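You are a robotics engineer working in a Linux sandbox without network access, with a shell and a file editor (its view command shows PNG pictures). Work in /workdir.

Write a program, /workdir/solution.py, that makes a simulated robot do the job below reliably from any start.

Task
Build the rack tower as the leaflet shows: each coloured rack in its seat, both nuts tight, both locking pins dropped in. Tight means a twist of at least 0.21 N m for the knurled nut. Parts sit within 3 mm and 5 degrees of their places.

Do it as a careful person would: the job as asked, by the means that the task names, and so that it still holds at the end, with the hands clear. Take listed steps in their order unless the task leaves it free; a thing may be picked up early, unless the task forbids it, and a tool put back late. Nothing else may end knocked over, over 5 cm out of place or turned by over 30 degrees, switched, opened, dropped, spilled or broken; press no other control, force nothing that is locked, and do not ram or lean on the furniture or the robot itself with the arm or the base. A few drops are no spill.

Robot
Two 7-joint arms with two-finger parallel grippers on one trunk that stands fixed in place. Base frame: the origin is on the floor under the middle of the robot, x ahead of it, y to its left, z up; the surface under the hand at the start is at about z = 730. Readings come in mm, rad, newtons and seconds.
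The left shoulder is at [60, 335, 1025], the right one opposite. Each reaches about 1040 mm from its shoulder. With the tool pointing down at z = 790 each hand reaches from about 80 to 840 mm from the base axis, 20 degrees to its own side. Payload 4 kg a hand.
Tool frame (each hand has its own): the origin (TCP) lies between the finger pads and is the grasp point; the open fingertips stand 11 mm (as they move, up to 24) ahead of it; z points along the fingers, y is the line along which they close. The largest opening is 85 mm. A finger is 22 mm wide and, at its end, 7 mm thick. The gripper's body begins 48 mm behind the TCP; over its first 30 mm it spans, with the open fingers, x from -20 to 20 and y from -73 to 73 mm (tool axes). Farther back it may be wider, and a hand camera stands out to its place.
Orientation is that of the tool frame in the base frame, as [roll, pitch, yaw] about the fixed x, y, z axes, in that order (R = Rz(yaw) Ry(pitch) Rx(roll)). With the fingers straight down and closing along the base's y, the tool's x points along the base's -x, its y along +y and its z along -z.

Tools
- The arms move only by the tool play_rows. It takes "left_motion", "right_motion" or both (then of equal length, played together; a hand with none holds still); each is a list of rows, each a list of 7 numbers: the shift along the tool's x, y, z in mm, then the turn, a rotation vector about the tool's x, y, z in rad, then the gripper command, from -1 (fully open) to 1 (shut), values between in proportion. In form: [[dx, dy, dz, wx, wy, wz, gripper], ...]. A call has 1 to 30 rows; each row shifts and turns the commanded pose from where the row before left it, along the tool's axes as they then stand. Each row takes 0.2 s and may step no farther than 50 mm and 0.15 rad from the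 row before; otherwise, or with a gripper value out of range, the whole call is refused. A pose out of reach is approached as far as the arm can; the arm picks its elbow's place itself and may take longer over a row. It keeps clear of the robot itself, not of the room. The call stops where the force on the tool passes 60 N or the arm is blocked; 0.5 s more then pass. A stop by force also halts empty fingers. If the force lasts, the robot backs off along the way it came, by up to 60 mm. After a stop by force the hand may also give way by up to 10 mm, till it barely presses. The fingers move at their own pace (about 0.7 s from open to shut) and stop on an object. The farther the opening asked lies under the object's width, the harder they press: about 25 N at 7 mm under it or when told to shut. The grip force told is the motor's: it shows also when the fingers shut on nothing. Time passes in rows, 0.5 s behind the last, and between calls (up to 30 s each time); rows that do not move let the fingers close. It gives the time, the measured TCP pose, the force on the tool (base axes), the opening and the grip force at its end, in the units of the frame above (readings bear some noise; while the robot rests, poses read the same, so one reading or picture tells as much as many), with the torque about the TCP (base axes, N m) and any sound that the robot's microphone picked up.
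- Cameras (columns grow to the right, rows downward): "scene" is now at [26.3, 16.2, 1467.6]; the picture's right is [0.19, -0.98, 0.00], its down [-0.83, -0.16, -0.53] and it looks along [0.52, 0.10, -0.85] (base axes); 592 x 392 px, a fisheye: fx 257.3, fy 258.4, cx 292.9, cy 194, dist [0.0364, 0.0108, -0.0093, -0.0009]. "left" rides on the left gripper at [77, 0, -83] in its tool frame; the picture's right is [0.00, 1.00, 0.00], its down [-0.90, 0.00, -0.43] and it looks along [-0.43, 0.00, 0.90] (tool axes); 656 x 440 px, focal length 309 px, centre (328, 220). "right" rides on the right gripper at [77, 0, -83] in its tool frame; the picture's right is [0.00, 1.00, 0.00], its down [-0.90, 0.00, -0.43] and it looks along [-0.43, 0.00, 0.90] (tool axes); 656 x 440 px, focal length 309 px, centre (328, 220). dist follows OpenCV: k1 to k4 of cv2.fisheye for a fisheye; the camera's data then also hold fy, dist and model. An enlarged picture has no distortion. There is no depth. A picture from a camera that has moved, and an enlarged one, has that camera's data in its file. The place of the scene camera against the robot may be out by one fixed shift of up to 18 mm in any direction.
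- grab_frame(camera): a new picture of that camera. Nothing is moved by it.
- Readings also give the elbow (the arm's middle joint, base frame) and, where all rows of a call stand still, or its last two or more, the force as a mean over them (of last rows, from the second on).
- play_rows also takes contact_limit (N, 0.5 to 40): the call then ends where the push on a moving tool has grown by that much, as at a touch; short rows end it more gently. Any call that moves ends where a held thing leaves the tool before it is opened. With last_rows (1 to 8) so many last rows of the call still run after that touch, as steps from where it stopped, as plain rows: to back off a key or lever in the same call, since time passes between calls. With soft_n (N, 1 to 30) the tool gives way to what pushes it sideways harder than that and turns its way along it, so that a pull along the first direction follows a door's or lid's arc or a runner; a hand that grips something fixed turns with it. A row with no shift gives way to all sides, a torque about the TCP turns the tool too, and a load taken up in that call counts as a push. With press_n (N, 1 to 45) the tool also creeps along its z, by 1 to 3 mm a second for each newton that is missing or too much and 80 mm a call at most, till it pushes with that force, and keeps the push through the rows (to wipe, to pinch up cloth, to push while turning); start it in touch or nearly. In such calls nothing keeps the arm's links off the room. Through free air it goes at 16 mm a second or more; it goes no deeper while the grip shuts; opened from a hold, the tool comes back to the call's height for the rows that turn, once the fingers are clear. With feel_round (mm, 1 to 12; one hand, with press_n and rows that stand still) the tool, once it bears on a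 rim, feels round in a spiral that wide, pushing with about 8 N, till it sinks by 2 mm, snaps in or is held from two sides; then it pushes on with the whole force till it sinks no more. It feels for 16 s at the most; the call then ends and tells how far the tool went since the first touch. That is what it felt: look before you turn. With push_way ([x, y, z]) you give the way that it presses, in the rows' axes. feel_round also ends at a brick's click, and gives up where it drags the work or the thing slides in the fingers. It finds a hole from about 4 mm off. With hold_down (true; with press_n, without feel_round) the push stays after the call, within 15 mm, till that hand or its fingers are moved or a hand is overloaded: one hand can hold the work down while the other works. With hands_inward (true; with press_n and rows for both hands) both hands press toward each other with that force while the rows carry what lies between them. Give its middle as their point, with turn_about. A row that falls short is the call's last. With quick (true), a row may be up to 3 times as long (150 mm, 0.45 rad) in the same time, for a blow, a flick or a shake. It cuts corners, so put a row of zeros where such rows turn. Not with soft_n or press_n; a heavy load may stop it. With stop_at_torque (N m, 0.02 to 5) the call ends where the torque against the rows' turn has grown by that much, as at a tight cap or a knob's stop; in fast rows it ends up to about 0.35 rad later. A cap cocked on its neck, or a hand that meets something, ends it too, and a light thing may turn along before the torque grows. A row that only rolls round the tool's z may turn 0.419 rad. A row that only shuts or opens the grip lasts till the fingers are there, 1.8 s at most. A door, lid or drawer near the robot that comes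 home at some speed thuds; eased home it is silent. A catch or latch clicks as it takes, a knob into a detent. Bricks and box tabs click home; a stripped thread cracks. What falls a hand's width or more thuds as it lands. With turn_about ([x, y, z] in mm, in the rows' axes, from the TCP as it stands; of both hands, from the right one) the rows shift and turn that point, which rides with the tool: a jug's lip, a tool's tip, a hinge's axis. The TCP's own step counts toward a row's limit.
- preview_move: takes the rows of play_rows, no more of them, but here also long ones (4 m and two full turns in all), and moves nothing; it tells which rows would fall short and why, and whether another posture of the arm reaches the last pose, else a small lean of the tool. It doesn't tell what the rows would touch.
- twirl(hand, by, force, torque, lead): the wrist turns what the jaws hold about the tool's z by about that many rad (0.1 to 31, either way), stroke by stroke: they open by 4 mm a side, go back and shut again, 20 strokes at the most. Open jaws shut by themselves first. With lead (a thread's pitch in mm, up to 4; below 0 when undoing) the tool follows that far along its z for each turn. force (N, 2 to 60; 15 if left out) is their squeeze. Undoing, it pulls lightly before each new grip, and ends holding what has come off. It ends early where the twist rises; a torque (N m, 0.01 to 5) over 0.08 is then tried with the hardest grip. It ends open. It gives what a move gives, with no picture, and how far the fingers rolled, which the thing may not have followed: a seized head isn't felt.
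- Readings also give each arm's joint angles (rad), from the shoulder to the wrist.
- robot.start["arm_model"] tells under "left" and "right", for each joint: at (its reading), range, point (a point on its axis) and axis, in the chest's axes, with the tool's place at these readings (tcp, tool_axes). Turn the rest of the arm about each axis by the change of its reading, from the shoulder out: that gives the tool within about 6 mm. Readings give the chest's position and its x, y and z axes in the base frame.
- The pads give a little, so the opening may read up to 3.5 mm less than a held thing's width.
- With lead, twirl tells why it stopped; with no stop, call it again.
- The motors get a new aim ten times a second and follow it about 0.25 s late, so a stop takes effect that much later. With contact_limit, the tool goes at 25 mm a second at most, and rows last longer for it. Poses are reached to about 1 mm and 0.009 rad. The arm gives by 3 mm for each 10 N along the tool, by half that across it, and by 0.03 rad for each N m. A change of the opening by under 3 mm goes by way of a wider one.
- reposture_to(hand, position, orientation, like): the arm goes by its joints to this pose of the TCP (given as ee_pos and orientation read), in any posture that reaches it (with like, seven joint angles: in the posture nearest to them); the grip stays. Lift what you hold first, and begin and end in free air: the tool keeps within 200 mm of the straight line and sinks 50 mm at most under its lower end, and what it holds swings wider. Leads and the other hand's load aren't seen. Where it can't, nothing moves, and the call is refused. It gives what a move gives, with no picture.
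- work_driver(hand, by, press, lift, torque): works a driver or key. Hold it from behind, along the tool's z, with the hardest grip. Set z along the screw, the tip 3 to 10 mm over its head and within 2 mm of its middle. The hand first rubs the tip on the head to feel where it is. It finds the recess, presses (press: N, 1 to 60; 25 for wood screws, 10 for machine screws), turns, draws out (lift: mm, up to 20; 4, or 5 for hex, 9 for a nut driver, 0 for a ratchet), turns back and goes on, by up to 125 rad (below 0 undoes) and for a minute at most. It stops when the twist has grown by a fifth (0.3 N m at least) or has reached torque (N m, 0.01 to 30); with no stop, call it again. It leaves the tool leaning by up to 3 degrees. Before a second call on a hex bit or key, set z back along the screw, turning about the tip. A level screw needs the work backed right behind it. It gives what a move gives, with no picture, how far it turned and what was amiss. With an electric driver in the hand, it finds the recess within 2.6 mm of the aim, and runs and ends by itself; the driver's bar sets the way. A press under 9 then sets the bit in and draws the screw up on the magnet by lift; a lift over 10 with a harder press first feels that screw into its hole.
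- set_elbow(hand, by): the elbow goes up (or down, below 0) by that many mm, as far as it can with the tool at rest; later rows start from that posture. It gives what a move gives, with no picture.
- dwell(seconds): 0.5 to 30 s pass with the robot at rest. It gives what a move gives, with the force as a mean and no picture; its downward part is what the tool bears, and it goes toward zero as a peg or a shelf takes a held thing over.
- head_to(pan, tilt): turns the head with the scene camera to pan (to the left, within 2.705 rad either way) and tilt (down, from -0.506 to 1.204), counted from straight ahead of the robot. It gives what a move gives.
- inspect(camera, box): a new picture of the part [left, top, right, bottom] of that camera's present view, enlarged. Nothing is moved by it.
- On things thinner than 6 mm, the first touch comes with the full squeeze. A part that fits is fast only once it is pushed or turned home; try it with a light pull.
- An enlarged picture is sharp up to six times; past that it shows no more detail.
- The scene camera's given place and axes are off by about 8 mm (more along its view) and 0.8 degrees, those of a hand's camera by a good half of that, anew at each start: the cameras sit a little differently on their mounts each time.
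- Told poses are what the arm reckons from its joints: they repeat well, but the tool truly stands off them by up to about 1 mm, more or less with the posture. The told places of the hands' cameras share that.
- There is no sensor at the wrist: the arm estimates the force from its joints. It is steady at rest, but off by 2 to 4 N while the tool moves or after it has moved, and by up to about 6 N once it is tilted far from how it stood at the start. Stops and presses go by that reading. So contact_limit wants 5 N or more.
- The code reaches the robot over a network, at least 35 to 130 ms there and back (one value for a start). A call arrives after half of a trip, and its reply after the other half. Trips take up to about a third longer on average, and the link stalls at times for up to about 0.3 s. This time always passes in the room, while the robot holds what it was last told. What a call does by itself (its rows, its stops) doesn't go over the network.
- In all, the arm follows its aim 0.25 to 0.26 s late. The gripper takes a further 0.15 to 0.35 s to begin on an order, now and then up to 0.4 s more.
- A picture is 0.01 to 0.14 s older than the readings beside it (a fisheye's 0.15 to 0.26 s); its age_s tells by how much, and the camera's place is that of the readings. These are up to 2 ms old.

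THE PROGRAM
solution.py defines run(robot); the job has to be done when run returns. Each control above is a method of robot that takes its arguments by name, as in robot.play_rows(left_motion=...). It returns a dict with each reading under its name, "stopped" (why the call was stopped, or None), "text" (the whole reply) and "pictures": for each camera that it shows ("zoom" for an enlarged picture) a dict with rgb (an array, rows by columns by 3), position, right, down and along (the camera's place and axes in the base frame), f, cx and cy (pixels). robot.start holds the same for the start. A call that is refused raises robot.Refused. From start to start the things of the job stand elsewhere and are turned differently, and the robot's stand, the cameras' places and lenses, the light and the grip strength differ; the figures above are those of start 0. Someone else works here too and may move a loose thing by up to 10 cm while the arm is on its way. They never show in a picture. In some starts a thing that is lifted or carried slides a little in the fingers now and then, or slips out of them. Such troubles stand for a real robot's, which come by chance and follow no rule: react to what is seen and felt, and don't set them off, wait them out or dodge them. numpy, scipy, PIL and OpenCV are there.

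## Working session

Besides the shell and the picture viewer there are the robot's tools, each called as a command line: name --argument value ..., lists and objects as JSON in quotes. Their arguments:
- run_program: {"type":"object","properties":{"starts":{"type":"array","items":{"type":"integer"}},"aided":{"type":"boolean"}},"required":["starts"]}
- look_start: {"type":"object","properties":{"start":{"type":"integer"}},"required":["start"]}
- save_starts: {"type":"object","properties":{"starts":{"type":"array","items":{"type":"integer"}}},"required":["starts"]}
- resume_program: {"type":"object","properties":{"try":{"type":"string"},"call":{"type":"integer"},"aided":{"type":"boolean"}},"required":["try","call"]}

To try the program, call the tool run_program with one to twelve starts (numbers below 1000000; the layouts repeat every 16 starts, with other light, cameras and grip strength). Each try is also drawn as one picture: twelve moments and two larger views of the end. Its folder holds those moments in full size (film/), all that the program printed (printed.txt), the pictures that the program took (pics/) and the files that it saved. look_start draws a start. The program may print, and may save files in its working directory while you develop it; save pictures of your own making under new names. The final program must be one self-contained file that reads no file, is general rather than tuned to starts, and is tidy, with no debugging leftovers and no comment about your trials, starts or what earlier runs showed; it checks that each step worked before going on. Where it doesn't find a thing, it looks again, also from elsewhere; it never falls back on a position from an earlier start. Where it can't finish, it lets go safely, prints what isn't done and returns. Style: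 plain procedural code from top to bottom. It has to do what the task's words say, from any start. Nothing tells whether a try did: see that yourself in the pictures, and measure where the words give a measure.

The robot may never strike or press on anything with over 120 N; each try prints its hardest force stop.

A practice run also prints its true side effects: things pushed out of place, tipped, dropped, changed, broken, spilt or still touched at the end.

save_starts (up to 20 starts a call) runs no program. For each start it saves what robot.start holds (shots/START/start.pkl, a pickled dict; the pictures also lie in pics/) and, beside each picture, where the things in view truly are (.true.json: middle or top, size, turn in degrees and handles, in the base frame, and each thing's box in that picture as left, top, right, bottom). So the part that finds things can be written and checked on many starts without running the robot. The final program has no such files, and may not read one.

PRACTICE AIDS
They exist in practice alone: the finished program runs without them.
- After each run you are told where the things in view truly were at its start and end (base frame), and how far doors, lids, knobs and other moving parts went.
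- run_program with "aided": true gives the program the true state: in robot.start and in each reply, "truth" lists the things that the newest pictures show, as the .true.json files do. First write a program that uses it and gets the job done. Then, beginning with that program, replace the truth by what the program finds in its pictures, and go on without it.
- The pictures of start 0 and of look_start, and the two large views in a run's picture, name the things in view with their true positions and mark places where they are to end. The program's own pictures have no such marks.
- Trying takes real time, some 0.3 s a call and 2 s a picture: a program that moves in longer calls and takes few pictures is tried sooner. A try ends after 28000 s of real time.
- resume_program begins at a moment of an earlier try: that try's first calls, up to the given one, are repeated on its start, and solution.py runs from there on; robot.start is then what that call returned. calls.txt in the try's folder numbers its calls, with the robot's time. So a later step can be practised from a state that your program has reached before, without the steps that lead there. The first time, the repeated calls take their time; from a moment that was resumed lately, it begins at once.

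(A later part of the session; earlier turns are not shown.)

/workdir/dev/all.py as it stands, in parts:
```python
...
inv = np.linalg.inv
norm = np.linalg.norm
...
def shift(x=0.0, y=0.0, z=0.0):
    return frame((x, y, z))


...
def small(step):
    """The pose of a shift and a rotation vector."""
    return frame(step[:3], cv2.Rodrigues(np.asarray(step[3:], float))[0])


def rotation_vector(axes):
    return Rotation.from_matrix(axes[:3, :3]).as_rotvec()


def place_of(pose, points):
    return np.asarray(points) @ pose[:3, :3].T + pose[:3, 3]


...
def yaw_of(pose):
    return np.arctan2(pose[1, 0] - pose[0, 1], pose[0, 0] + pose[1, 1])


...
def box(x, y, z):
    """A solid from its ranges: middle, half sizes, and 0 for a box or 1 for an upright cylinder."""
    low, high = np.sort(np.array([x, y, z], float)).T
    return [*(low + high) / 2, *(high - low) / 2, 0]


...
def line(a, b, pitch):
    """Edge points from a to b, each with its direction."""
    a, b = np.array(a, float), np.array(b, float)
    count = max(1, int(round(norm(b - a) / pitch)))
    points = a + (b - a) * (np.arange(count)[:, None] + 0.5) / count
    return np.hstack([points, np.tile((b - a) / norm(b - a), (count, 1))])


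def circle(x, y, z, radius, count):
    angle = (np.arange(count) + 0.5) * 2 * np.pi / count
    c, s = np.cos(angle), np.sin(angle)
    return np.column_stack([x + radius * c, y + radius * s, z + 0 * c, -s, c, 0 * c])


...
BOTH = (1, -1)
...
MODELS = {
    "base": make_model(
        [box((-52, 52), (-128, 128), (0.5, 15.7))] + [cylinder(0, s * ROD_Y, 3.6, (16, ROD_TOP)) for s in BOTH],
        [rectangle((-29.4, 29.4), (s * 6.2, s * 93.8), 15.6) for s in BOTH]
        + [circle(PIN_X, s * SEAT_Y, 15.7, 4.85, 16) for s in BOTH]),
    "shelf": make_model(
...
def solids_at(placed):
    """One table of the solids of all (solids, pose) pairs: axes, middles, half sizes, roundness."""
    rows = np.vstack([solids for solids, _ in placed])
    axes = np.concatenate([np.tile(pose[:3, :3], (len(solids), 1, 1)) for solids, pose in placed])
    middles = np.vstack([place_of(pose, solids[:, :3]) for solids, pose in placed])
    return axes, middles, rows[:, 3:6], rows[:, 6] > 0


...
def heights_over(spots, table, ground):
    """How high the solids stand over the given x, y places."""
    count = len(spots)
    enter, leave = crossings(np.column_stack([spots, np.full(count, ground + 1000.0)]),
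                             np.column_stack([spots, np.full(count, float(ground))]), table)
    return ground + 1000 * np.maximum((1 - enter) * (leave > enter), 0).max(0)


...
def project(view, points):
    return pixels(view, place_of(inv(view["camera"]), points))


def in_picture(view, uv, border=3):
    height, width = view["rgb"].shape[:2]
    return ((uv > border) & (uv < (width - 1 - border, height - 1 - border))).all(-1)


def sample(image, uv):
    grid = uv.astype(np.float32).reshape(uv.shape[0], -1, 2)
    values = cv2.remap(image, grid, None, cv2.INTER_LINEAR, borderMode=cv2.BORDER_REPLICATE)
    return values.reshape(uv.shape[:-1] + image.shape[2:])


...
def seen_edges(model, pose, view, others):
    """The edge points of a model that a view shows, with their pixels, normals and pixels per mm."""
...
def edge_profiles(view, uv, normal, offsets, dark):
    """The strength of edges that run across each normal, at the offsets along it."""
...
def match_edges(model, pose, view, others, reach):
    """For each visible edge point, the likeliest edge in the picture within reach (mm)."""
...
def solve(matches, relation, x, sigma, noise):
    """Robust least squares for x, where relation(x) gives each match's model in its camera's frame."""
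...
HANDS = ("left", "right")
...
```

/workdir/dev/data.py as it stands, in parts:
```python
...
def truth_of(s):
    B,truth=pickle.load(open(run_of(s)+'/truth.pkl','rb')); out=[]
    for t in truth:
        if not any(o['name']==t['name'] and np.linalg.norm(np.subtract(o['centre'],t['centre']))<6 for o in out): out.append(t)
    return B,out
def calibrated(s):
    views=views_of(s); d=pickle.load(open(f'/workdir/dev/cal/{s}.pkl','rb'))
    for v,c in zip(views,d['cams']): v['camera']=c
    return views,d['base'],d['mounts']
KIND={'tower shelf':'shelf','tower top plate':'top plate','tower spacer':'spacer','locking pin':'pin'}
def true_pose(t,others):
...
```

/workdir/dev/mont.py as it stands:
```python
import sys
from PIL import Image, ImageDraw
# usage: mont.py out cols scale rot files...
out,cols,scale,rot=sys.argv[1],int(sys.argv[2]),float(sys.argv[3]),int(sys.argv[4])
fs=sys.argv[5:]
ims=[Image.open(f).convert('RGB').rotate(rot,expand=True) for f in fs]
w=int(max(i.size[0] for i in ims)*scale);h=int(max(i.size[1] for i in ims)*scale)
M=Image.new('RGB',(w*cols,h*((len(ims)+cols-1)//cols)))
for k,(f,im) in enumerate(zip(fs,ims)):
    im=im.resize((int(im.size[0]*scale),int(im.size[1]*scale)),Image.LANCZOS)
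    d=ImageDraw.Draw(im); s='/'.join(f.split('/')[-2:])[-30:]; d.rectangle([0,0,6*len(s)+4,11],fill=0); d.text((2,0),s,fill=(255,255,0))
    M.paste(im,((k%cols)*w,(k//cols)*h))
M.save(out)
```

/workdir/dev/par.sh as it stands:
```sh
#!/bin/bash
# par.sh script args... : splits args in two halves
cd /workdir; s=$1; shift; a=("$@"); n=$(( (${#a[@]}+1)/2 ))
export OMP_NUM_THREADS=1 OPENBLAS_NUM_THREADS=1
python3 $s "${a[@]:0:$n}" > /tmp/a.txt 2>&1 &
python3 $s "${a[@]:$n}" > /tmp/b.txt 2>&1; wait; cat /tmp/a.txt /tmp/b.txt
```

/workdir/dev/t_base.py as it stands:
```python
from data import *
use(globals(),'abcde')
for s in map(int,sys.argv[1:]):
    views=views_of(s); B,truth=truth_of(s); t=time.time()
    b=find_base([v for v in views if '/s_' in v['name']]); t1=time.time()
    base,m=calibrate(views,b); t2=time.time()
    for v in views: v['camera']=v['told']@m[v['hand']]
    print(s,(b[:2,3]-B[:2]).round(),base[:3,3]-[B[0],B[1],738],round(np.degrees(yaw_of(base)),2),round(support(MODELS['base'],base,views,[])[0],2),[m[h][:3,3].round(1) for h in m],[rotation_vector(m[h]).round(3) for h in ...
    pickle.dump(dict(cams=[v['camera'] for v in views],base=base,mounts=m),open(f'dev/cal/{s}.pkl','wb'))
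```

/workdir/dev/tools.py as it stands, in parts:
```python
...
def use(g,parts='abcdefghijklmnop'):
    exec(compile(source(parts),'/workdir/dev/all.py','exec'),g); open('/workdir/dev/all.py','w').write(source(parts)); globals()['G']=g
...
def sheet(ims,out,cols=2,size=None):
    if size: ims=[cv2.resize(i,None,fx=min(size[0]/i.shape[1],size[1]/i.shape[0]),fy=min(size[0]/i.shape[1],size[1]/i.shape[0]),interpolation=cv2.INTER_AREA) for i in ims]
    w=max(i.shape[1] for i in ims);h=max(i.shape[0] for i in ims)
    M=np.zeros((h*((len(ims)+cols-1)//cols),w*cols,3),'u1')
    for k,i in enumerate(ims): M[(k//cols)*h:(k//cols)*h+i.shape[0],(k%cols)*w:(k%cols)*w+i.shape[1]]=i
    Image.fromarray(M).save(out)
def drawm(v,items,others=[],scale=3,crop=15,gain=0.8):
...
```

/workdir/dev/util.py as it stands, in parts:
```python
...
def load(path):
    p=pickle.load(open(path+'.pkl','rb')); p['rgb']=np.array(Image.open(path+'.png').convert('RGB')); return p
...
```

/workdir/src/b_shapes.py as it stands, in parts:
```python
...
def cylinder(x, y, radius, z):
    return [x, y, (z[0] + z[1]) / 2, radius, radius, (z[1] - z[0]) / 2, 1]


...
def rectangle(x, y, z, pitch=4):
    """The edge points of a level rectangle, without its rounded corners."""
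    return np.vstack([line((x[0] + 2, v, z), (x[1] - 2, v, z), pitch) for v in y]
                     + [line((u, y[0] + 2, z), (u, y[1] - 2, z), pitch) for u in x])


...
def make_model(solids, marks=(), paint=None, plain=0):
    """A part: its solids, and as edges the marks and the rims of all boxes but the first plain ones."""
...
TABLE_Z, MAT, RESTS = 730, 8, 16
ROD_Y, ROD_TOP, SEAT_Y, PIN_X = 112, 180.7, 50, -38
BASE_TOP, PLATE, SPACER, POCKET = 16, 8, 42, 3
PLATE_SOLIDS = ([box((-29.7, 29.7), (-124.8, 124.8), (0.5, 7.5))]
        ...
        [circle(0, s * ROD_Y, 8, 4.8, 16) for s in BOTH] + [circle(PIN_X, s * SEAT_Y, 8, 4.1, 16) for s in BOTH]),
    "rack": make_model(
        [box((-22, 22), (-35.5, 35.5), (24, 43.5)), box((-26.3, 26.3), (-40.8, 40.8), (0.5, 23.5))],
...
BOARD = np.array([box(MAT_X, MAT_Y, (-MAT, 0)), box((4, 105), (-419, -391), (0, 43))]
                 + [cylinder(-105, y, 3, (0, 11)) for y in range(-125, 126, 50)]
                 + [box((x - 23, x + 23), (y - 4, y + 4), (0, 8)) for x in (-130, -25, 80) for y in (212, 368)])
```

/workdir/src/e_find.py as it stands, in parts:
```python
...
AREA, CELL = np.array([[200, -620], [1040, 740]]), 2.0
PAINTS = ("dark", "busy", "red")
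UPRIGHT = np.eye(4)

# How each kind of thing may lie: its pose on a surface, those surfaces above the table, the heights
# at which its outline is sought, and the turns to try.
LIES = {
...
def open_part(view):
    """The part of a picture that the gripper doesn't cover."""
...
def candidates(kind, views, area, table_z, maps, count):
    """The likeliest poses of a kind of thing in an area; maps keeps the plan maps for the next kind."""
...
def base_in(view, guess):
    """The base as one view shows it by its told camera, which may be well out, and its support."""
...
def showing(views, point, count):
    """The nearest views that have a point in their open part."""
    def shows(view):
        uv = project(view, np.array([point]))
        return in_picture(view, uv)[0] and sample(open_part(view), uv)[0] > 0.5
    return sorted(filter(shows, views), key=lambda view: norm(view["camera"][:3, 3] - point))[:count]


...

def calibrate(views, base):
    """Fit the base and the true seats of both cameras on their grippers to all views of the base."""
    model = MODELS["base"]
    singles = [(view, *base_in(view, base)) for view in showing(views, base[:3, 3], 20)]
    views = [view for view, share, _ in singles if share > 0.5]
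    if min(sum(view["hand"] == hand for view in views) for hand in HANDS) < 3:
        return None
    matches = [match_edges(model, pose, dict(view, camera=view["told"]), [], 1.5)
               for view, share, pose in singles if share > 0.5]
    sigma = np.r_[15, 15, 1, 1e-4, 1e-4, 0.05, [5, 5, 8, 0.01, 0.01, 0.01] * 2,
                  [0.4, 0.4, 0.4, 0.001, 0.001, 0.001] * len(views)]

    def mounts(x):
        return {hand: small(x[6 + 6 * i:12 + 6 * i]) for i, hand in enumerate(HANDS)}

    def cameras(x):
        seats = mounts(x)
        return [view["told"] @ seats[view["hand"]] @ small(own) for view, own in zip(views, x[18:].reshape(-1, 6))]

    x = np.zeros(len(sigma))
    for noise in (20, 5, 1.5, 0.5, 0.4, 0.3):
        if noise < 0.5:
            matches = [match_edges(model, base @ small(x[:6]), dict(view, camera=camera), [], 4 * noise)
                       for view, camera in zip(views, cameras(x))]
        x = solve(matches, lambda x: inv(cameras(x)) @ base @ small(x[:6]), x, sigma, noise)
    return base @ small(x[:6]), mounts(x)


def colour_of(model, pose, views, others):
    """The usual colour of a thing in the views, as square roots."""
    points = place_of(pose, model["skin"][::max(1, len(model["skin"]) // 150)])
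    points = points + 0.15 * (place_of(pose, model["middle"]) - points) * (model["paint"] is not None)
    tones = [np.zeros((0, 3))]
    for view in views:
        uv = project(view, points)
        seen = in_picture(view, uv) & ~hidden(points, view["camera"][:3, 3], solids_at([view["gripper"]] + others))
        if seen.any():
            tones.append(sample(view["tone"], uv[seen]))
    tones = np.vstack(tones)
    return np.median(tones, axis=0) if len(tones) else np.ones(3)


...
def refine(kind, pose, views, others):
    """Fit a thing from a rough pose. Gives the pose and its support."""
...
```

```bash
cd /workdir && python3 - <<'E'
s=open('src/e_find.py').read()
a=s.index('def calibrate('); b=s.index('def colour_of(')
s=s[:a]+'''def calibrate(views, base):
    """Fit the base to all views of it, and for each hand the error of its arm and of its camera's mount."""
    model = MODELS["base"]
    singles = [(view, *base_in(view, base)) for view in showing(views, base[:3, 3], 20)]
    views = [view for view, share, _ in singles if share > 0.5]
    if min(sum(view["hand"] == hand for view in views) for hand in HANDS) < 3:
        return None
    matches = [match_edges(model, pose, dict(view, camera=view["told"]), [], 1.5)
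               for view, share, pose in singles if share > 0.5]
    sigma = np.r_[15, 15, 1, 1e-4, 1e-4, 0.05, [0.8, 0.8, 0.5, 5, 5, 8, 0.01, 0.01, 0.01] * 2,
                  [0.4, 0.4, 0.4, 0.001, 0.001, 0.001] * len(views)]

    def errors(x):
        return {hand: (shift(*own[:3]), small(own[3:])) for hand, own in zip(HANDS, x[6:24].reshape(2, 9))}

    def cameras(x):
        of = errors(x)
        return [of[view["hand"]][0] @ view["told"] @ of[view["hand"]][1] @ small(own)
                for view, own in zip(views, x[24:].reshape(-1, 6))]

    x = np.zeros(len(sigma))
    for noise in (20, 5, 1.5, 0.5, 0.4, 0.3):
        if noise < 0.5:
            matches = [match_edges(model, base @ small(x[:6]), dict(view, camera=camera), [], 4 * noise)
                       for view, camera in zip(views, cameras(x))]
        x = solve(matches, lambda x: inv(cameras(x)) @ base @ small(x[:6]), x, sigma, noise)
    return base @ small(x[:6]), errors(x)


'''+s[b:]
open('src/e_find.py','w').write(s)
s=open('dev/t_base.py').read()
s=s.replace("v['told']@m[v['hand']]","m[v['hand']][0]@v['told']@m[v['hand']][1]").replace("[m[h][:3,3].round(1) for h in m],[rotation_vector(m[h]).round(3) for h in m]","[m[h][1][:3,3].round(1) for h in m],[m[h][0][:3,3].round(1) for h in m]")
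open('dev/t_base.py','w').write(s)
E
dev/par.sh dev/t_base.py $(seq 0 15) | sed 's/array//g'
cat > dev/t2.py <<'E'
from data import *
use(globals(),'abcde')
# mean edge-strength profiles: sweep the height of single features of the nominal shelves
def sweep(label,make,values,items):
    out=[]
    for val in values:
        M=dict(MODELS[items[0][0]],edges=make(val)); M['solids']=np.array([box((0,.1),(0,.1),(0,.1))]); tot=[]
        for kind,P,vs in items:
            for v in vs:
                pts,uv,n,sc=seen_edges(M,P,v,[])
                if len(pts)>3: tot.append(np.sqrt(edge_profiles(v,uv,n,np.zeros(1),False)).mean())
        out.append(np.mean(tot))
    print(label,' '.join(f'{a:g}:{b:.2f}' for a,b in zip(values,out)))
items=[];tops=[]
for s in (0,1,2,3,5,6,7,9,10,11,13):
    views,base,m=calibrated(s); B,truth=truth_of(s)
    for t in truth:
        if t['yaw']==-90 and t['tilt']==0 and t['name'] in('tower shelf','tower top plate') and abs(t['centre'][1]-B[1]-290)<1:
            P=base@shift(round((t['centre'][0]+9-B[0])/5)*5,290,8); (items if 'shelf' in t['name'] else tops).append((KIND[t['name']],P,showing(views,P[:3,3],6)))
print(len(items),len(tops))
for it in (items,tops):
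    sweep('hole z',lambda z:np.vstack([circle(0,s*112,z,4.8,16) for s in BOTH]),np.arange(5,14.),it)
    sweep('tab z',lambda z:np.vstack([circle(-38,s*50,z,4.2,16) for s in BOTH]),np.arange(5,14.),it)
    sweep('end z',lambda z:np.vstack([line((-25,s*124.8,z),(25,s*124.8,z),4) for s in BOTH]),np.arange(5,14.),it)
    sweep('tabside z',lambda z:np.vstack([line((-45,s*y,z),(-33,s*y,z),3) for s in BOTH for y in (39.2,60.8)]),np.arange(5,14.),it)
    sweep('pocket z',lambda z:np.vstack([line((-25,s*y,z),(25,s*y,z),4) for s in BOTH for y in (6.3,93.6)]),np.arange(5,14.),it)
E
python3 dev/t2.py; python3 dev/mont.py view/a.png 2 1.3 0 runs/004_start0/shelf_{f,s,d}.png runs/004_start0/top_s.png
```

```text
0 [ 2. -4.] [-0.172  0.822  0.085] 0.09 0.9 [([ 0.3,  0.7, -3.5]), ([0.1, 3.9, 6.4])] [([-0.3,  0.6,  0.1]), ([ 0.3, -0.6, -0.1])] 3.3 6.6
1 [ 2. -1.] [ 0.215  0.052 -0.305] -0.11 0.88 [([-0.9,  1.2,  6. ]), ([ 2.8, -2.4, 14.1])] [([-0.3,  0.6,  0. ]), ([ 0.3, -0.6,  0.1])] 3.2 6.4
2 [-1.  1.] [ 0.092  0.169 -0.058] 0.02 0.9 [([-1. ,  0.5, 11.4]), ([3.3, 5. , 4.4])] [([0.4, 0.1, 0.1]), ([-0.4, -0.1, -0.1])] 3.1 6.6
3 [2. 1.] [ 1.067  0.34  -1.499] -0.06 0.87 [([ 4.3,  4. , -5.3]), ([ -5. ,  -0. , -14.9])] [([-0.1,  0.1, -0. ]), ([ 0.1, -0.1,  0.4])] 3.1 6.7
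4 [3. 1.] [ 0.505  0.807 -0.441] 0.07 0.89 [([ 0.4,  1.1, -5.2]), ([ 2.2,  3. , -2.1])] [([-0.4,  0.2,  0.2]), ([ 0.4, -0.2, -0.1])] 3.6 6.7
5 [-7. -1.] [ 0.395  0.282 -0.377] 0.01 0.88 [([  1.7,  -3.7, -10.9]), ([ 1.3, -0.2, -5.1])] [([0.4, 0.2, 0.1]), ([-0.4, -0.2,  0. ])] 3.0 6.7
6 [ 2. -1.] [0.059 0.465 0.254] 0.05 0.88 [([ 2.9,  2.9, -0.5]), ([ -4.9,   2.3, -12.7])] [([ 0.2, -0.1,  0.4]), ([-0.2,  0.1, -0.4])] 3.0 6.2
7 [7. 1.] [ 0.121  0.608 -0.581] 0.08 0.89 [([-1.5,  1.7,  2.1]), ([-3.7,  3.7, -0.3])] [([ 0.1, -0.3,  0.1]), ([-0.1,  0.3,  0.1])] 3.2 7.3
8 [-5. -6.] [-0.503  0.253 -0.613] 0.06 0.88 [([-4. , -1.4, -5.3]), ([2.2, 0.3, 6.4])] [([-0.5, -0. ,  0.1]), ([0.5, 0. , 0.1])] 3.3 6.5
9 [-5.  5.] [-0.007 -0.553 -0.826] -0.05 0.86 [([ 3.7, -5.4,  0.5]), ([  3.,   1., -12.])] [([ 0.4, -0.2,  0.2]), ([-0.4,  0.2,  0. ])] 3.2 7.1
10 [-3.  1.] [ 0.039 -0.162 -0.538] -0.02 0.88 [([ 2.1,  3. , -2.2]), ([ 2.9, -1. ,  4.8])] [([-0.,  0.,  0.]), ([ 0. , -0. ,  0.1])] 3.0 6.6
11 [0. 6.] [-0.483  0.396 -0.626] 0.04 0.89 [([5.1, 4.9, 2.6]), ([ 1.6,  0.9, -3.5])] [([0.1, 0.1, 0.1]), ([-0.1, -0.1,  0.1])] 3.1 6.7
12 [1. 8.] [ 0.873  0.259 -0.108] 0.05 0.79 [([2.4, 3.4, 7.8]), ([ 3.3, -1.3,  1.2])] [([-0.2,  1.1,  0.1]), ([ 0.2, -1. , -0.1])] 3.5 6.7
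13 [-1. -1.] [ 0.514 -0.196 -0.345] -0.03 0.9 [([ 1.3, -2.2, -1. ]), ([-3.4, -4.4,  1.1])] [([0.1, 0.2, 0.2]), ([-0.1, -0.2, -0.1])] 3.0 6.4
14 [-6.  6.] [ 0.06  -0.281 -0.71 ] -0.04 0.87 [([ 4.9, -4.4,  2.6]), ([ 1.1, -2. ,  0.5])] [([0.5, 0.3, 0.1]), ([-0.5, -0.3,  0. ])] 3.0 6.7
15 [-4.  1.] [ 0.499  0.512 -0.018] 0.05 0.86 [([  3.4,  -1.8, -11. ]), ([ -3.9,  -4.1, -14. ])] [([ 0.5, -0. ,  0.2]), ([-0.5,  0.1, -0.2])] 3.3 6.7
19 4
hole z 5:1.21 6:1.51 7:1.79 8:1.98 9:2.03 10:1.91 11:1.69 12:1.45 13:1.20
tab z 5:1.04 6:1.34 7:1.62 8:1.77 9:1.79 10:1.67 11:1.44 12:1.17 13:0.95
end z 5:1.17 6:1.29 7:1.43 8:1.55 9:1.60 10:1.56 11:1.46 12:1.30 13:1.12
tabside z 5:0.96 6:1.16 7:1.39 8:1.57 9:1.63 10:1.56 11:1.39 12:1.16 13:0.94
pocket z 5:0.88 6:0.95 7:0.94 8:0.86 9:0.82 10:0.79 11:0.74 12:0.66 13:0.60
hole z 5:1.11 6:1.30 7:1.42 8:1.45 9:1.38 10:1.22 11:1.03 12:0.82 13:0.65
tab z 5:1.04 6:1.18 7:1.24 8:1.20 9:1.07 10:0.88 11:0.68 12:0.53 13:0.44
end z 5:1.07 6:1.16 7:1.22 8:1.23 9:1.18 10:1.09 11:0.97 12:0.85 13:0.75
tabside z 5:0.87 6:1.02 7:1.12 8:1.15 9:1.08 10:0.93 11:0.74 12:0.59 13:0.46
pocket z 5:0.08 6:0.08 7:0.08 8:0.08 9:0.07 10:0.08 11:0.08 12:0.07 13:0.07
```

View /workdir/view/a.png

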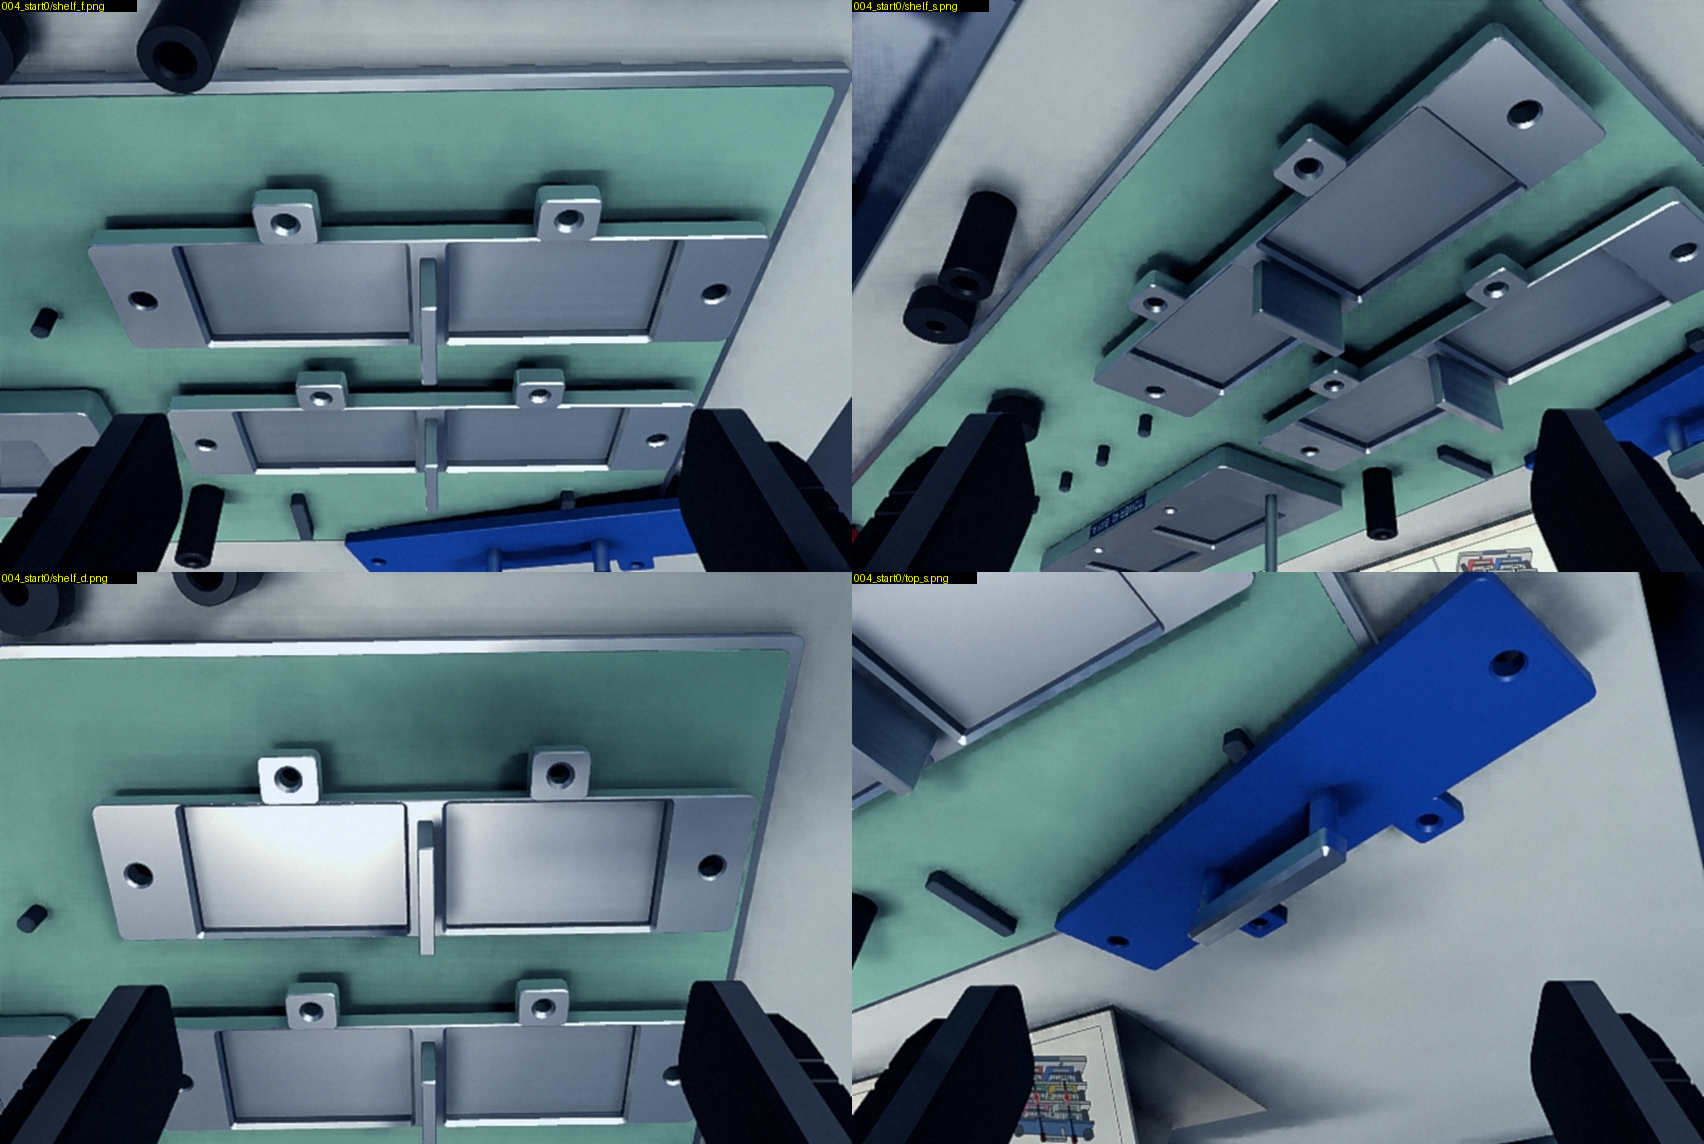

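```bash
cd /workdir
cat > dev/t2.py <<'E'
from data import *
use(globals(),'abcde')
import matplotlib; matplotlib.use('Agg') if 0 else 0
E
cat > dev/t2.py <<'E'
from data import *
use(globals(),'abcde')
def sweep2(make,A,Z,items):
    out=np.zeros((len(Z),len(A)))
    for kind,P,vs in items:
        for v in vs:
            E=np.array([[make(a,z) for a in A] for z in Z]); sh=E.shape[:3]; E=E.reshape(-1,6)
            p=place_of(P,E[:,:3]); uv=project(v,p); way=project(v,p+.2*E[:,3:]@P[:3,:3].T)-uv; n=way[:,::-1]*(1,-1)/norm(way,axis=1,keepdims=True)
            ok=in_picture(v,uv)&(sample(open_part(v),uv)>.5)
            s=edge_profiles(v,uv,n,np.array([-.6,0,.6]),False); s=np.clip((s[:,1]-.08)/.4,0,1)*(s[:,1]>=s[:,0])*(s[:,1]>=s[:,2])*ok
            out+=s.reshape(sh).mean(2)
    out/=sum(len(i[2]) for i in items); return out
items=[];tops=[];racks=[]
for s in (0,1,2,3,5,6,7,9,10,11,13,14,15):
    views,base,m=calibrated(s); B,truth=truth_of(s)
    for t in truth:
        if t['yaw']==-90 and t['tilt']==0 and t['name'] in('tower shelf','tower top plate') and abs(t['centre'][1]-B[1]-290)<1:
            P=base@shift(round((t['centre'][0]+9-B[0])/5)*5,290,8); (items if 'shelf' in t['name'] else tops).append((KIND[t['name']],P,showing(views,P[:3,3],6)))
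def show(label,make,A,Z,it):
    o=sweep2(make,A,Z,it); pk=np.argwhere((o==cv2.dilate(o,np.ones((5,5))))&(o>.3)); print(label,[(float(A[j]),float(Z[i]),round(o[i,j],2).item()) for i,j in sorted(pk,key=lambda p:-o[tuple(p)])[:5]])
Z=np.arange(-1,13,.5); ar=lambda a,b:np.arange(a,b,.25)
for name,it in(('shelf',items),('top',tops)):
    print(name)
    show('long side mid',lambda a,z:np.vstack([line((s*a,u*65,z),(s*a,u*90,z),8) for s in BOTH for u in BOTH]),ar(24,33),Z,it)
    show('long side end',lambda a,z:np.vstack([line((s*a,u*98,z),(s*a,u*120,z),8) for s in BOTH for u in BOTH]),ar(24,33),Z,it)
    show('end',lambda a,z:np.vstack([line((-24,u*a,z),(24,u*a,z),8) for u in BOTH]),ar(120,129),Z,it)
    if it is items:
      show('pocket out',lambda a,z:np.vstack([line((-24,u*a,z),(24,u*a,z),8) for u in BOTH]),ar(88,97),Z,it)
      show('pocket in',lambda a,z:np.vstack([line((-24,u*a,z),(24,u*a,z),8) for u in BOTH]),ar(3,12),Z,it)
    show('hole',lambda a,z:np.vstack([circle(0,u*112,z,a,10) for u in BOTH]),ar(2,8),Z,it)
    show('tab hole',lambda a,z:np.vstack([circle(-38,u*50,z,a,10) for u in BOTH]),ar(2,8),Z,it)
    show('tab end',lambda a,z:np.vstack([line((-a,u*42,z),(-a,u*58,z),4) for u in BOTH]),ar(44,51),Z,it)
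    show('tab side',lambda a,z:np.vstack([line((-45,u*50+s*a,z),(-33,u*50+s*a,z),4) for u in BOTH for s in BOTH]),ar(8,14),Z,it)
    if it is items:
      show('fin side',lambda a,z:np.vstack([line((-19,u*a,z),(19,u*a,z),5) for u in BOTH]),ar(0,6),np.arange(30,40,.5),it)
      show('fin end',lambda a,z:np.vstack([line((u*a,-1.5,z),(u*a,1.5,z),1) for u in BOTH]),ar(17,26),np.arange(30,40,.5),it)
    else:
      show('bar side',lambda a,z:np.vstack([line((u*a,-33,z),(u*a,33,z),6) for u in BOTH]),ar(2,9),np.arange(25,43,.5),it)
      show('bar end',lambda a,z:np.vstack([line((-3,u*a,z),(3,u*a,z),1.5) for u in BOTH]),ar(35,44),np.arange(25,43,.5),it)
E
python3 dev/t2.py
```

```text
shelf
long side mid [(27.25, 5.0, 0.33)]
long side end [(29.75, 8.5, 0.38)]
end [(125.0, 9.0, 0.35)]
pocket out []
pocket in []
hole [(4.5, 9.0, 0.38)]
tab hole []
tab end [(47.5, 9.0, 0.41)]
tab side [(11.25, 9.0, 0.37)]
fin side []
fin end []
top
long side mid [(29.5, 7.0, 0.36)]
long side end [(29.5, 8.0, 0.32)]
end []
hole [(4.5, 8.0, 0.37)]
tab hole []
tab end [(47.25, 7.5, 0.36)]
tab side [(10.75, 7.0, 0.33)]
bar side [(5.0, 42.0, 0.33)]
bar end [(40.5, 38.0, 0.3), (40.75, 38.0, 0.3)]
```

```bash
cd /workdir && python3 - <<'E'
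s=open('src/b_shapes.py').read()
a=s.index('BASE_TOP, PLATE'); b=s.index('    "rack": make_model(')
s=s[:a]+'''BASE_TOP, SHELF, TOP_PLATE, SPACER, POCKET = 16, 9, 8, 42, 4


def plate(thickness, solids, marks, handle):
    """A plate with its two tabs, four holes and a handle."""
    tabs = [box((-47.5, -29.7), (s * 39, s * 61), (0.5, thickness)) for s in BOTH]
    top = thickness - 0.3
    marks = marks + [rectangle((-29.7, 29.7), (-124.8, 124.8), top), rectangle((-29.7, 29.7), (-124.8, 124.8), 0.5, 9)]
    for s in BOTH:
        marks += [circle(0, s * ROD_Y, thickness, 4.7, 16), circle(PIN_X, s * SEAT_Y, thickness, 4.2, 12),
                  line((-47.4, s * 41, top), (-47.4, s * 59, top), 3),
                  line((-45.5, s * 39, top), (-31, s * 39, top), 3), line((-45.5, s * 61, top), (-31, s * 61, top), 3)]
    marks = np.vstack(marks)
    under_tab = (np.abs(marks[:, 0] + 29.7) < 0.1) & (np.abs(np.abs(marks[:, 1]) - SEAT_Y) < 11)
    return make_model(solids + tabs + [handle], [marks[~under_tab]], plain=len(solids) + 2)


MODELS = {
    "base": make_model(
        [box((-52, 52), (-128, 128), (0.5, 15.7))] + [cylinder(0, s * ROD_Y, 3.6, (16, ROD_TOP)) for s in BOTH],
        [rectangle((-29.4, 29.4), (s * 6.2, s * 93.8), 15.6) for s in BOTH]
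        + [circle(PIN_X, s * SEAT_Y, 15.7, 4.85, 16) for s in BOTH]),
    "shelf": plate(
        SHELF,
        [box((-29.7, 29.7), y, (0.5, z)) for y, z in (((-124.8, 124.8), 5), ((-7, 7), 9), ((93, 124.8), 9),
                                                    ((-124.8, -93), 9))]
        + [box((s * 27.8, s * 29.7), (-93, 93), (5, 8.5)) for s in BOTH],
        [rectangle((-27.3, 27.3), (s * 8, s * 92), 5.2) for s in BOTH]
        + [line((-26, s * y, 9), (26, s * y, 9), 4) for s in BOTH for y in (6.3, 93.6)],
        box((-21.5, 21.5), (-2.5, 2.5), (9, 35))),
    "top plate": plate(
        TOP_PLATE,
        [box((-29.7, 29.7), (-124.8, 124.8), (0.5, 8))] + [cylinder(0, s * 33, 4.5, (8, 29)) for s in BOTH],
        [], box((-5, 5), (-40, 40), (29, 39.5))),
'''+s[b:]
open('src/b_shapes.py','w').write(s)
s=open('src/e_find.py').read()
s+='''def colour_name(tone):
    """The rack colour that is nearest to a tone."""
    return min(COLOURS, key=lambda name: norm(tone / tone.max() - COLOURS[name]))


def clashes(kind, pose, others):
    """Whether a thing would lie in or under the others."""
    skin = MODELS[kind]["skin"]
    points = place_of(pose, skin[::max(1, len(skin) // 100)])
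    return (heights_over(points[:, :2], solids_at(others), TABLE_Z) > points[:, 2] + 2).mean() > 0.2


def plausible(kind, pose, views, others):
    """Whether a fitted thing has the colour of its kind and lies on something."""
    model = MODELS[kind]
    views = showing(views, place_of(pose, model["middle"]), 6)
    tone = colour_of(model, pose, views, others)
    points = place_of(pose, model["skin"])
    gap = (points[:, 2] - heights_over(points[:, :2], solids_at(others), TABLE_Z)).min()
    if kind in ("shelf", "top plate"):
        return (colour_name(tone) == "blue") == (kind == "top plate") and gap < 6
    return kind == "leaflet" or gap < 6 and (model["paint"] != "dark" or tone.max() < 10.5)


def find_things(wanted, views, others, area=AREA):
    """Find up to the wanted number of each kind; the first of the others is the board. Gives (kind, pose, support)."""
    found, maps, wanted = [], {}, dict(wanted)
    for group in (("leaflet",), ("top plate", "shelf"), ("rack",), ("nut", "spacer"), ("pin",)):
        guesses = [(score, kind, pose) for kind in group if wanted.get(kind)
                   for score, pose in candidates(kind, views, area, TABLE_Z, maps, 8 + 3 * wanted[kind])]
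        fits = []
        for _, kind, pose in sorted(guesses, key=lambda guess: -guess[0]):
            firm = [(k, p) for k, p, share in fits if share > 0.68]
            if (sum(k == kind for k, _ in firm) < wanted[kind] + (len(guesses) > 30)
                    and not clashes(kind, pose @ shift(z=0), others[1:] + [(MODELS[k]["solids"], p) for k, p in firm])):
                pose, share = refine(kind, pose, views, others)
                if share > 0.4 and plausible(kind, pose, views, others):
                    fits.append((kind, pose, share))
        for kind, pose, share in sorted(fits, key=lambda entry: -entry[2]):
            if wanted[kind] and not clashes(kind, pose, others):
                wanted[kind] -= 1
                others = others + [(MODELS[kind]["solids"], pose)]
                found.append((kind, pose, share))
    return found


'''
s=s.replace('UPRIGHT = np.eye(4)\n','''UPRIGHT = np.eye(4)
COLOURS = {"red": (1, 0.4, 0.4), "yellow": (1, 0.92, 0.45), "green": (0.42, 1, 0.6), "blue": (0.35, 0.6, 1),
           "pink": (1, 0.7, 0.9), "white": (0.95, 0.97, 1)}
''')
open('src/e_find.py','w').write(s)
E
cat > dev/t_find.py <<'E'
from data import *
use(globals(),'abcde')
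NAME={'shelf':'tower shelf','top plate':'tower top plate','rack':'half rack','spacer':'tower spacer','pin':'locking pin'}
for s in map(int,sys.argv[1:]):
    views,base,m=calibrated(s); B,truth=truth_of(s); out=f'{s}'
    others=[(BOARD,base),(MODELS['base']['solids'],base)]; t0=time.time()
    f=find_things({'leaflet':1,'shelf':2,'top plate':1,'rack':6,'spacer':6,'nut':2},views,others); last=None; tones=[]
    for kind,p,sup in sorted(f,key=lambda e:e[0]):
        if kind!=last: out+=f' |{kind[:3]}'; last=kind
        T=[t for t in truth if NAME.get(kind,'?') in t['name']]; mid=place_of(p,MODELS[kind]['middle'])
        out+=f' {sup*100:.0f}'
        tone=colour_of(MODELS[kind],p,showing(views,mid,6),others)
        if T:
            t=min(T,key=lambda t:norm(mid-t['centre'])); d=norm(mid-t['centre']); out+='' if d<2.5 else f'(+{d:.0f})'
            if kind=='rack' and colour_name(tone) not in t['name']: out+='COL'
            tones.append((t['name'],tone))
        else: tones.append((kind,tone))
    print(out,f'n={len(f)} {time.time()-t0:.0f}s'); pickle.dump((f,tones),open(f'dev/cal/f{s}.pkl','wb'))
E
dev/par.sh dev/t_find.py $(seq 0 15); python3 - <<'E'
import pickle,numpy as np,collections
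np.set_printoptions(precision=2,suppress=True)
D=collections.defaultdict(list)
for s in range(16):
    for n,t in pickle.load(open(f'/workdir/dev/cal/f{s}.pkl','rb'))[1]: D[n].append(np.r_[t/t.max(),t.max()])
for n,v in D.items(): print(n,np.median(v,0),np.min(v,0),np.max(v,0))
E
```

```text
0 |lea 82 |nut 94 87 |rac 81 76 73 72 58 |she 71 70 |spa 94 92 92 90 64 56(+4) |top 80 n=17 31s
1 |lea 68 |nut 77 |rac 85 79 74 71 71 70 |she 81 73 |spa 91 90 88 80(+7) 73 72 |top 78 n=17 24s
2 |lea 79 |nut 94 89 |rac 80 78 77 69 65 |she 74 72 |spa 91 90 87 69(+20) 67 65 |top 66 n=17 33s
3 |lea 81 |nut 95 92 |rac 82 80 79 74 69 65 |she 75 73 |spa 97 97 94 93 89 72 |top 77 n=18 32s
4 |lea 69 |nut 88 86 |rac 79 79 78 74 68 60 |she 75 70 |spa 96 96 87 80 80(+3) 63 |top 81 n=18 32s
5 |lea 78 |nut 90 |rac 85 81 81 73 68 64 |she 74 73 |spa 95 92 91 87 82 68 |top 79 n=17 30s
6 |lea 71 |nut 88 65 |rac 72 69 68 65 63 61 |she 76 71 |spa 91 90 90 82 80 75 |top 73 n=18 30s
7 |lea 78 |nut 86 82 |rac 83 77 76 73 69 47(+6) |she 73 72 |spa 97 96 94(+3) 93 93 85 |top 81 n=18 26s
8 |lea 79 |nut 92 92 |rac 82 79 77 71 66 |she 71 69 |spa 83 80 79 77 77 56 |top 73(+3) n=17 31s
9 |lea 86 |nut 95 93 |rac 86 79 79 77 77 77 |she 75 73 |spa 95 94 90(+3) 89 88 76 |top 83 n=18 27s
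10 |lea 80 |nut 88 78 |rac 91 80 79 79 78 77 |she 74 70 |spa 91 87 85 75 75 70 |top 77 n=18 27s
11 |lea 69 |nut 85 65 |rac 67 64 60 54 43 |she 76 73 |spa 86(+4) 81(+3) 75(+4) 73 71 59(+545) |top 74 n=17 38s
12 |lea 71 |nut 85 82 |rac 75 73 72 69 63 59(+4) |she 64 61 |spa 91 90 85 80 74 65 |top 76 n=18 38s
13 |lea 79 |nut 94 82 |rac 90 83 77 76 70 65 |she 75 74 |spa 97 88 81 80 72 55(+3) |top 76 n=18 27s
14 |lea 79 |nut 95 93 |rac 77 73 72 68 67 67 |she 72 70 |spa 89(+4) 85 85 68 64 63 |top 75 n=18 30s
15 |lea 72 |nut 88 66 |rac 77 72 67 66 63 61 |she 74 72 |spa 94(+3) 91 76 75(+4) 70(+3) 62 |top 79 n=18 37s
leaflet [ 0.99  0.98  1.   13.26] [ 0.94  0.97  0.95 11.56] [ 1.    1.    1.   14.27]
nut [0.7  0.82 1.   6.83] [0.51 0.67 1.   5.05] [0.83 0.9  1.   8.64]
yellow half rack [ 1.    0.91  0.5  13.9 ] [1.   0.86 0.39 9.96] [ 1.    0.95  0.58 14.73]
green half rack [ 0.44  1.    0.71 10.86] [0.4  1.   0.67 7.44] [ 0.48  1.    0.78 11.52]
pink half rack [ 1.    0.63  0.86 13.86] [ 1.    0.61  0.82 11.17] [ 1.    0.67  0.91 15.06]
white half rack [ 0.98  0.99  1.   14.04] [ 0.95  0.96  0.98 12.4 ] [ 1.    1.    1.   15.57]
blue half rack [ 0.33  0.58  1.   12.88] [ 0.32  0.5   1.   10.7 ] [ 0.46  0.63  1.   14.8 ]
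tower shelf [ 0.89  0.93  1.   12.69] [ 0.82  0.9   1.   11.6 ] [ 0.97  0.99  1.   14.78]
tower spacer [0.59 0.76 1.   5.17] [0.3  0.47 1.   3.89] [0.72 0.87 1.   7.57]
tower top plate [ 0.4   0.65  1.   10.58] [0.32 0.6  1.   9.88] [ 0.45  0.68  1.   11.83]
red half rack [ 1.    0.44  0.5  13.14] [1.   0.38 0.43 9.25] [ 1.    0.53  0.61 14.02]
```

```bash
cd /workdir && cat > dev/t_miss.py <<'E'
from data import *
use(globals(),'abcde')
ims=[]
for s in map(int,sys.argv[1:]):
    views,base,m=calibrated(s); B,truth=truth_of(s); others=[(BOARD,base),(MODELS['base']['solids'],base)]
    f,_=pickle.load(open(f'dev/cal/f{s}.pkl','rb')); mids=[place_of(p,MODELS[k]['middle']) for k,p,_ in f]; maps={}
    for t in truth:
        if 'pin' in t['name'] or min(norm(x-t['centre']) for x in mids)<4.5: continue
        kind,P=true_pose(t,others); P2,sup=refine(kind,P,views,others); c=candidates(kind,views,AREA,730,maps,60)
        r=[(i,round(float(a),2),(place_of(p,MODELS[kind]['middle'])-t['centre']).round().tolist(),round(np.degrees(yaw_of(inv(P)@p)))) for i,(a,p) in enumerate(c) if norm((place_of(p,MODELS[kind]['middle'])-t['centre'])[:2])<25]
        vs=showing(views,P2[:3,3],6); print(s,t['name'],t['centre'],t['tilt'],'sup',round(sup,2),'views',len(vs),r[:4], 'clash',clashes(kind,P2,others+[(MODELS[k]['solids'],p) for k,p,_ in f]),plausible(kind,P2,views,others))
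        ims+=[drawm(v,[(MODELS[kind],P2)],others) for v in (vs*3)[:2]]
    if sum(k=='nut' for k,_,_ in f)<2:
        for a,p in candidates('nut',views,AREA,730,maps,3):
            p2,sup=refine('nut',p,views,others); vs=showing(views,p2[:3,3],6); print(s,'nut',round(a,2),p2[:3,3].round(),round(sup,2),len(vs),clashes('nut',p2,others),plausible('nut',p2,views,others))
            if a>.95: ims+=[drawm(v,[(MODELS['nut'],p2)],others) for v in (vs*3)[:2]]
sheet(ims,'view/a.png',8,(220,220))
E
python3 dev/t_miss.py 0 1 2 5 7 8 11
```

```text
0 red half rack [345.0, -109.0, 758.0] 9 sup 0.67 views 6 [(35, 0.27, [-3.0, -1.0, 2.0], 5)] clash False True
1 tower spacer [380.0, 466.0, 759.0] 0 sup 0.81 views 3 [(0, 0.91, [0.0, 12.0, -11.0], 5), (16, 0.62, [12.0, -10.0, -19.0], -85), (36, 0.55, [0.0, 10.0, -8.0], -85)] clash True True
1 nut 1.12 [ 324. -109.  737.] 0.77 6 False True
1 nut 1.1 [297. -11. 725.] 0.67 6 True True
1 nut 0.86 [348. 160. 726.] 0.28 6 True True
2 tower spacer [284.0, 515.0, 751.0] 0 sup 0.72 views 3 [(3, 0.78, [-2.0, 7.0, -11.0], 145), (18, 0.65, [0.0, 1.0, 0.0], 40)] clash True True
2 green half rack [375.0, -231.0, 760.0] 0 sup 0.0 views 0 [(4, 0.37, [21.0, 9.0, -8.0], -96)] clash False True
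5 knurled nut [389.0, 37.0, 744.0] 90 sup 0.18 views 6 [(21, 0.3, [5.0, 9.0, 8.0], -3)] clash False True
5 nut 1.16 [ 558. -183.  738.] 0.9 6 False True
5 nut 0.99 [392.  36. 737.] 0.55 6 False False
5 nut 0.89 [759.  90. 731.] 0.31 6 False True
7 blue half rack [528.0, -355.0, 758.0] 13 sup 0.67 views 4 [(4, 0.39, [24.0, -5.0, -6.0], -96), (11, 0.34, [-18.0, -5.0, -6.0], -96)] clash True True
8 blue half rack [350.0, -205.0, 758.0] 11 sup 0.55 views 6 [(38, 0.24, [18.0, -7.0, 2.0], -160)] clash False True
11 blue half rack [403.0, -277.0, 759.0] 10 sup 0.56 views 5 [(27, 0.27, [-7.0, 1.0, 1.0], 176)] clash False True
11 tower spacer [379.0, 32.0, 740.0] 90 sup 0.04 views 6 [(0, 1.21, [1.0, 0.0, 0.0], 0), (78, 0.25, [17.0, 0.0, 11.0], -98), (110, 0.2, [-11.0, -4.0, 11.0], -98)] clash False False
```

View /workdir/view/a.png

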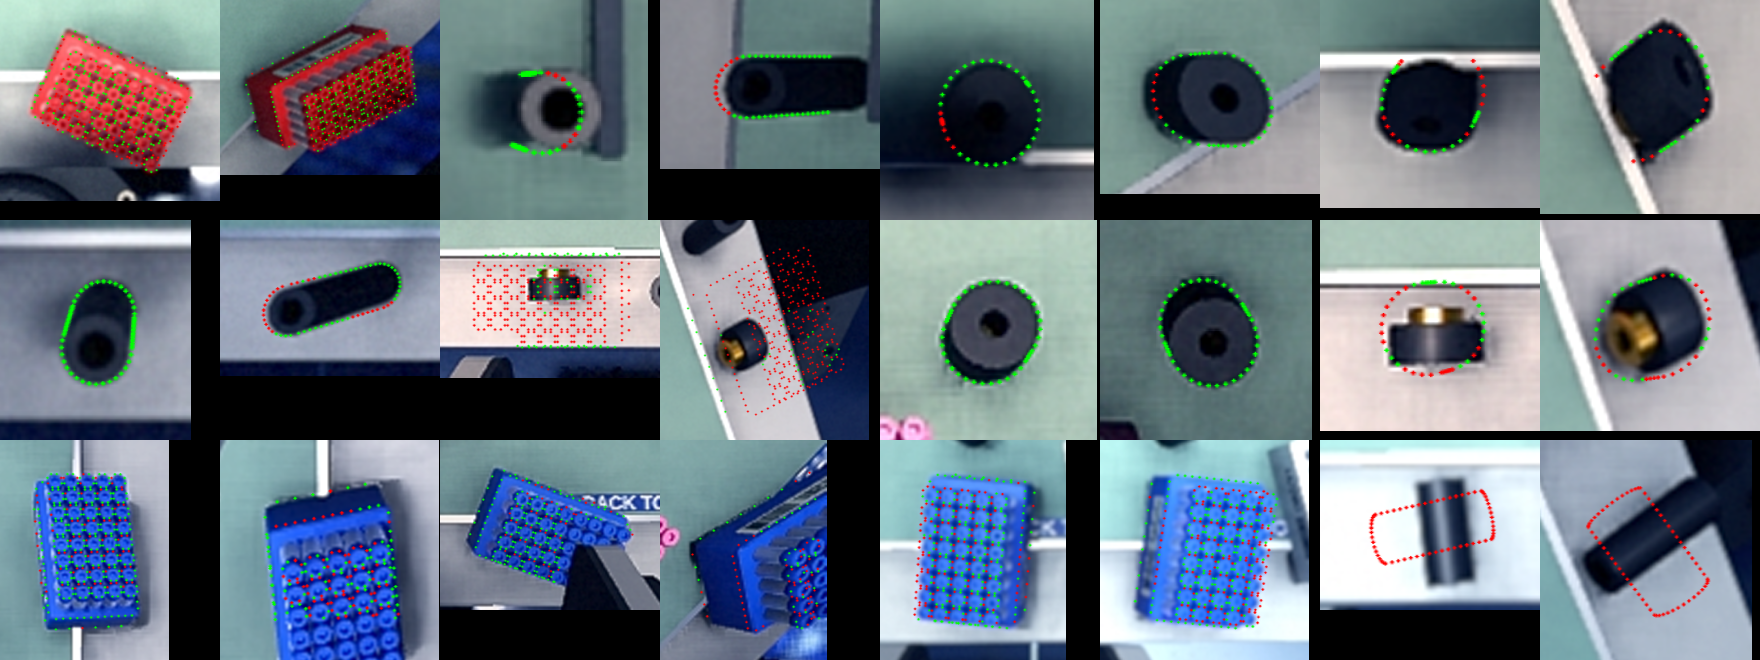

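```bash
cd /workdir
python3 - <<'E'
import sys; sys.path.insert(0,'dev')
from data import *
for s in range(16):
    B,truth=truth_of(s)
    print(s,[(t['centre'],t['size'],t['tilt'],t['yaw']) for t in truth if 'nut' in t['name']],set(t['name'] for t in truth if not any(k in t['name'] for k in('nut','rack','tower','pin'))), [(t['tilt'],t['centre']) for t in truth if 'spacer' in t['name'] and 0<t['tilt']<88],[t['tilt'] for t in truth if 'pin' in t['name']])
E
```

```text
0 [] set() [] [0, 1]
1 [] set() [] [0, 1]
2 [] set() [] [0, 1]
3 [] set() [] [0, 1]
4 [] set() [] [0, 1]
5 [([389.0, 37.0, 744.0], [30.0, 30.0, 18.0], 90, -87.0)] set() [] [0, 1, 1]
6 [] set() [] [0, 1]
7 [] set() [] [0, 1]
8 [] set() [] [0, 1]
9 [([769.0, 214.0, 747.0], [30.0, 30.0, 18.0], 0, 139.0)] set() [] [0, 1, 1]
10 [] set() [] [0, 1, 1]
11 [] set() [] [9, 1]
12 [] set() [] [0, 1]
13 [] set() [] [0, 1]
14 [([457.0, 308.0, 747.0], [30.0, 30.0, 18.0], 0, -75.0)] set() [] [0, 1, 1]
15 [] set() [] [0, 1]
```

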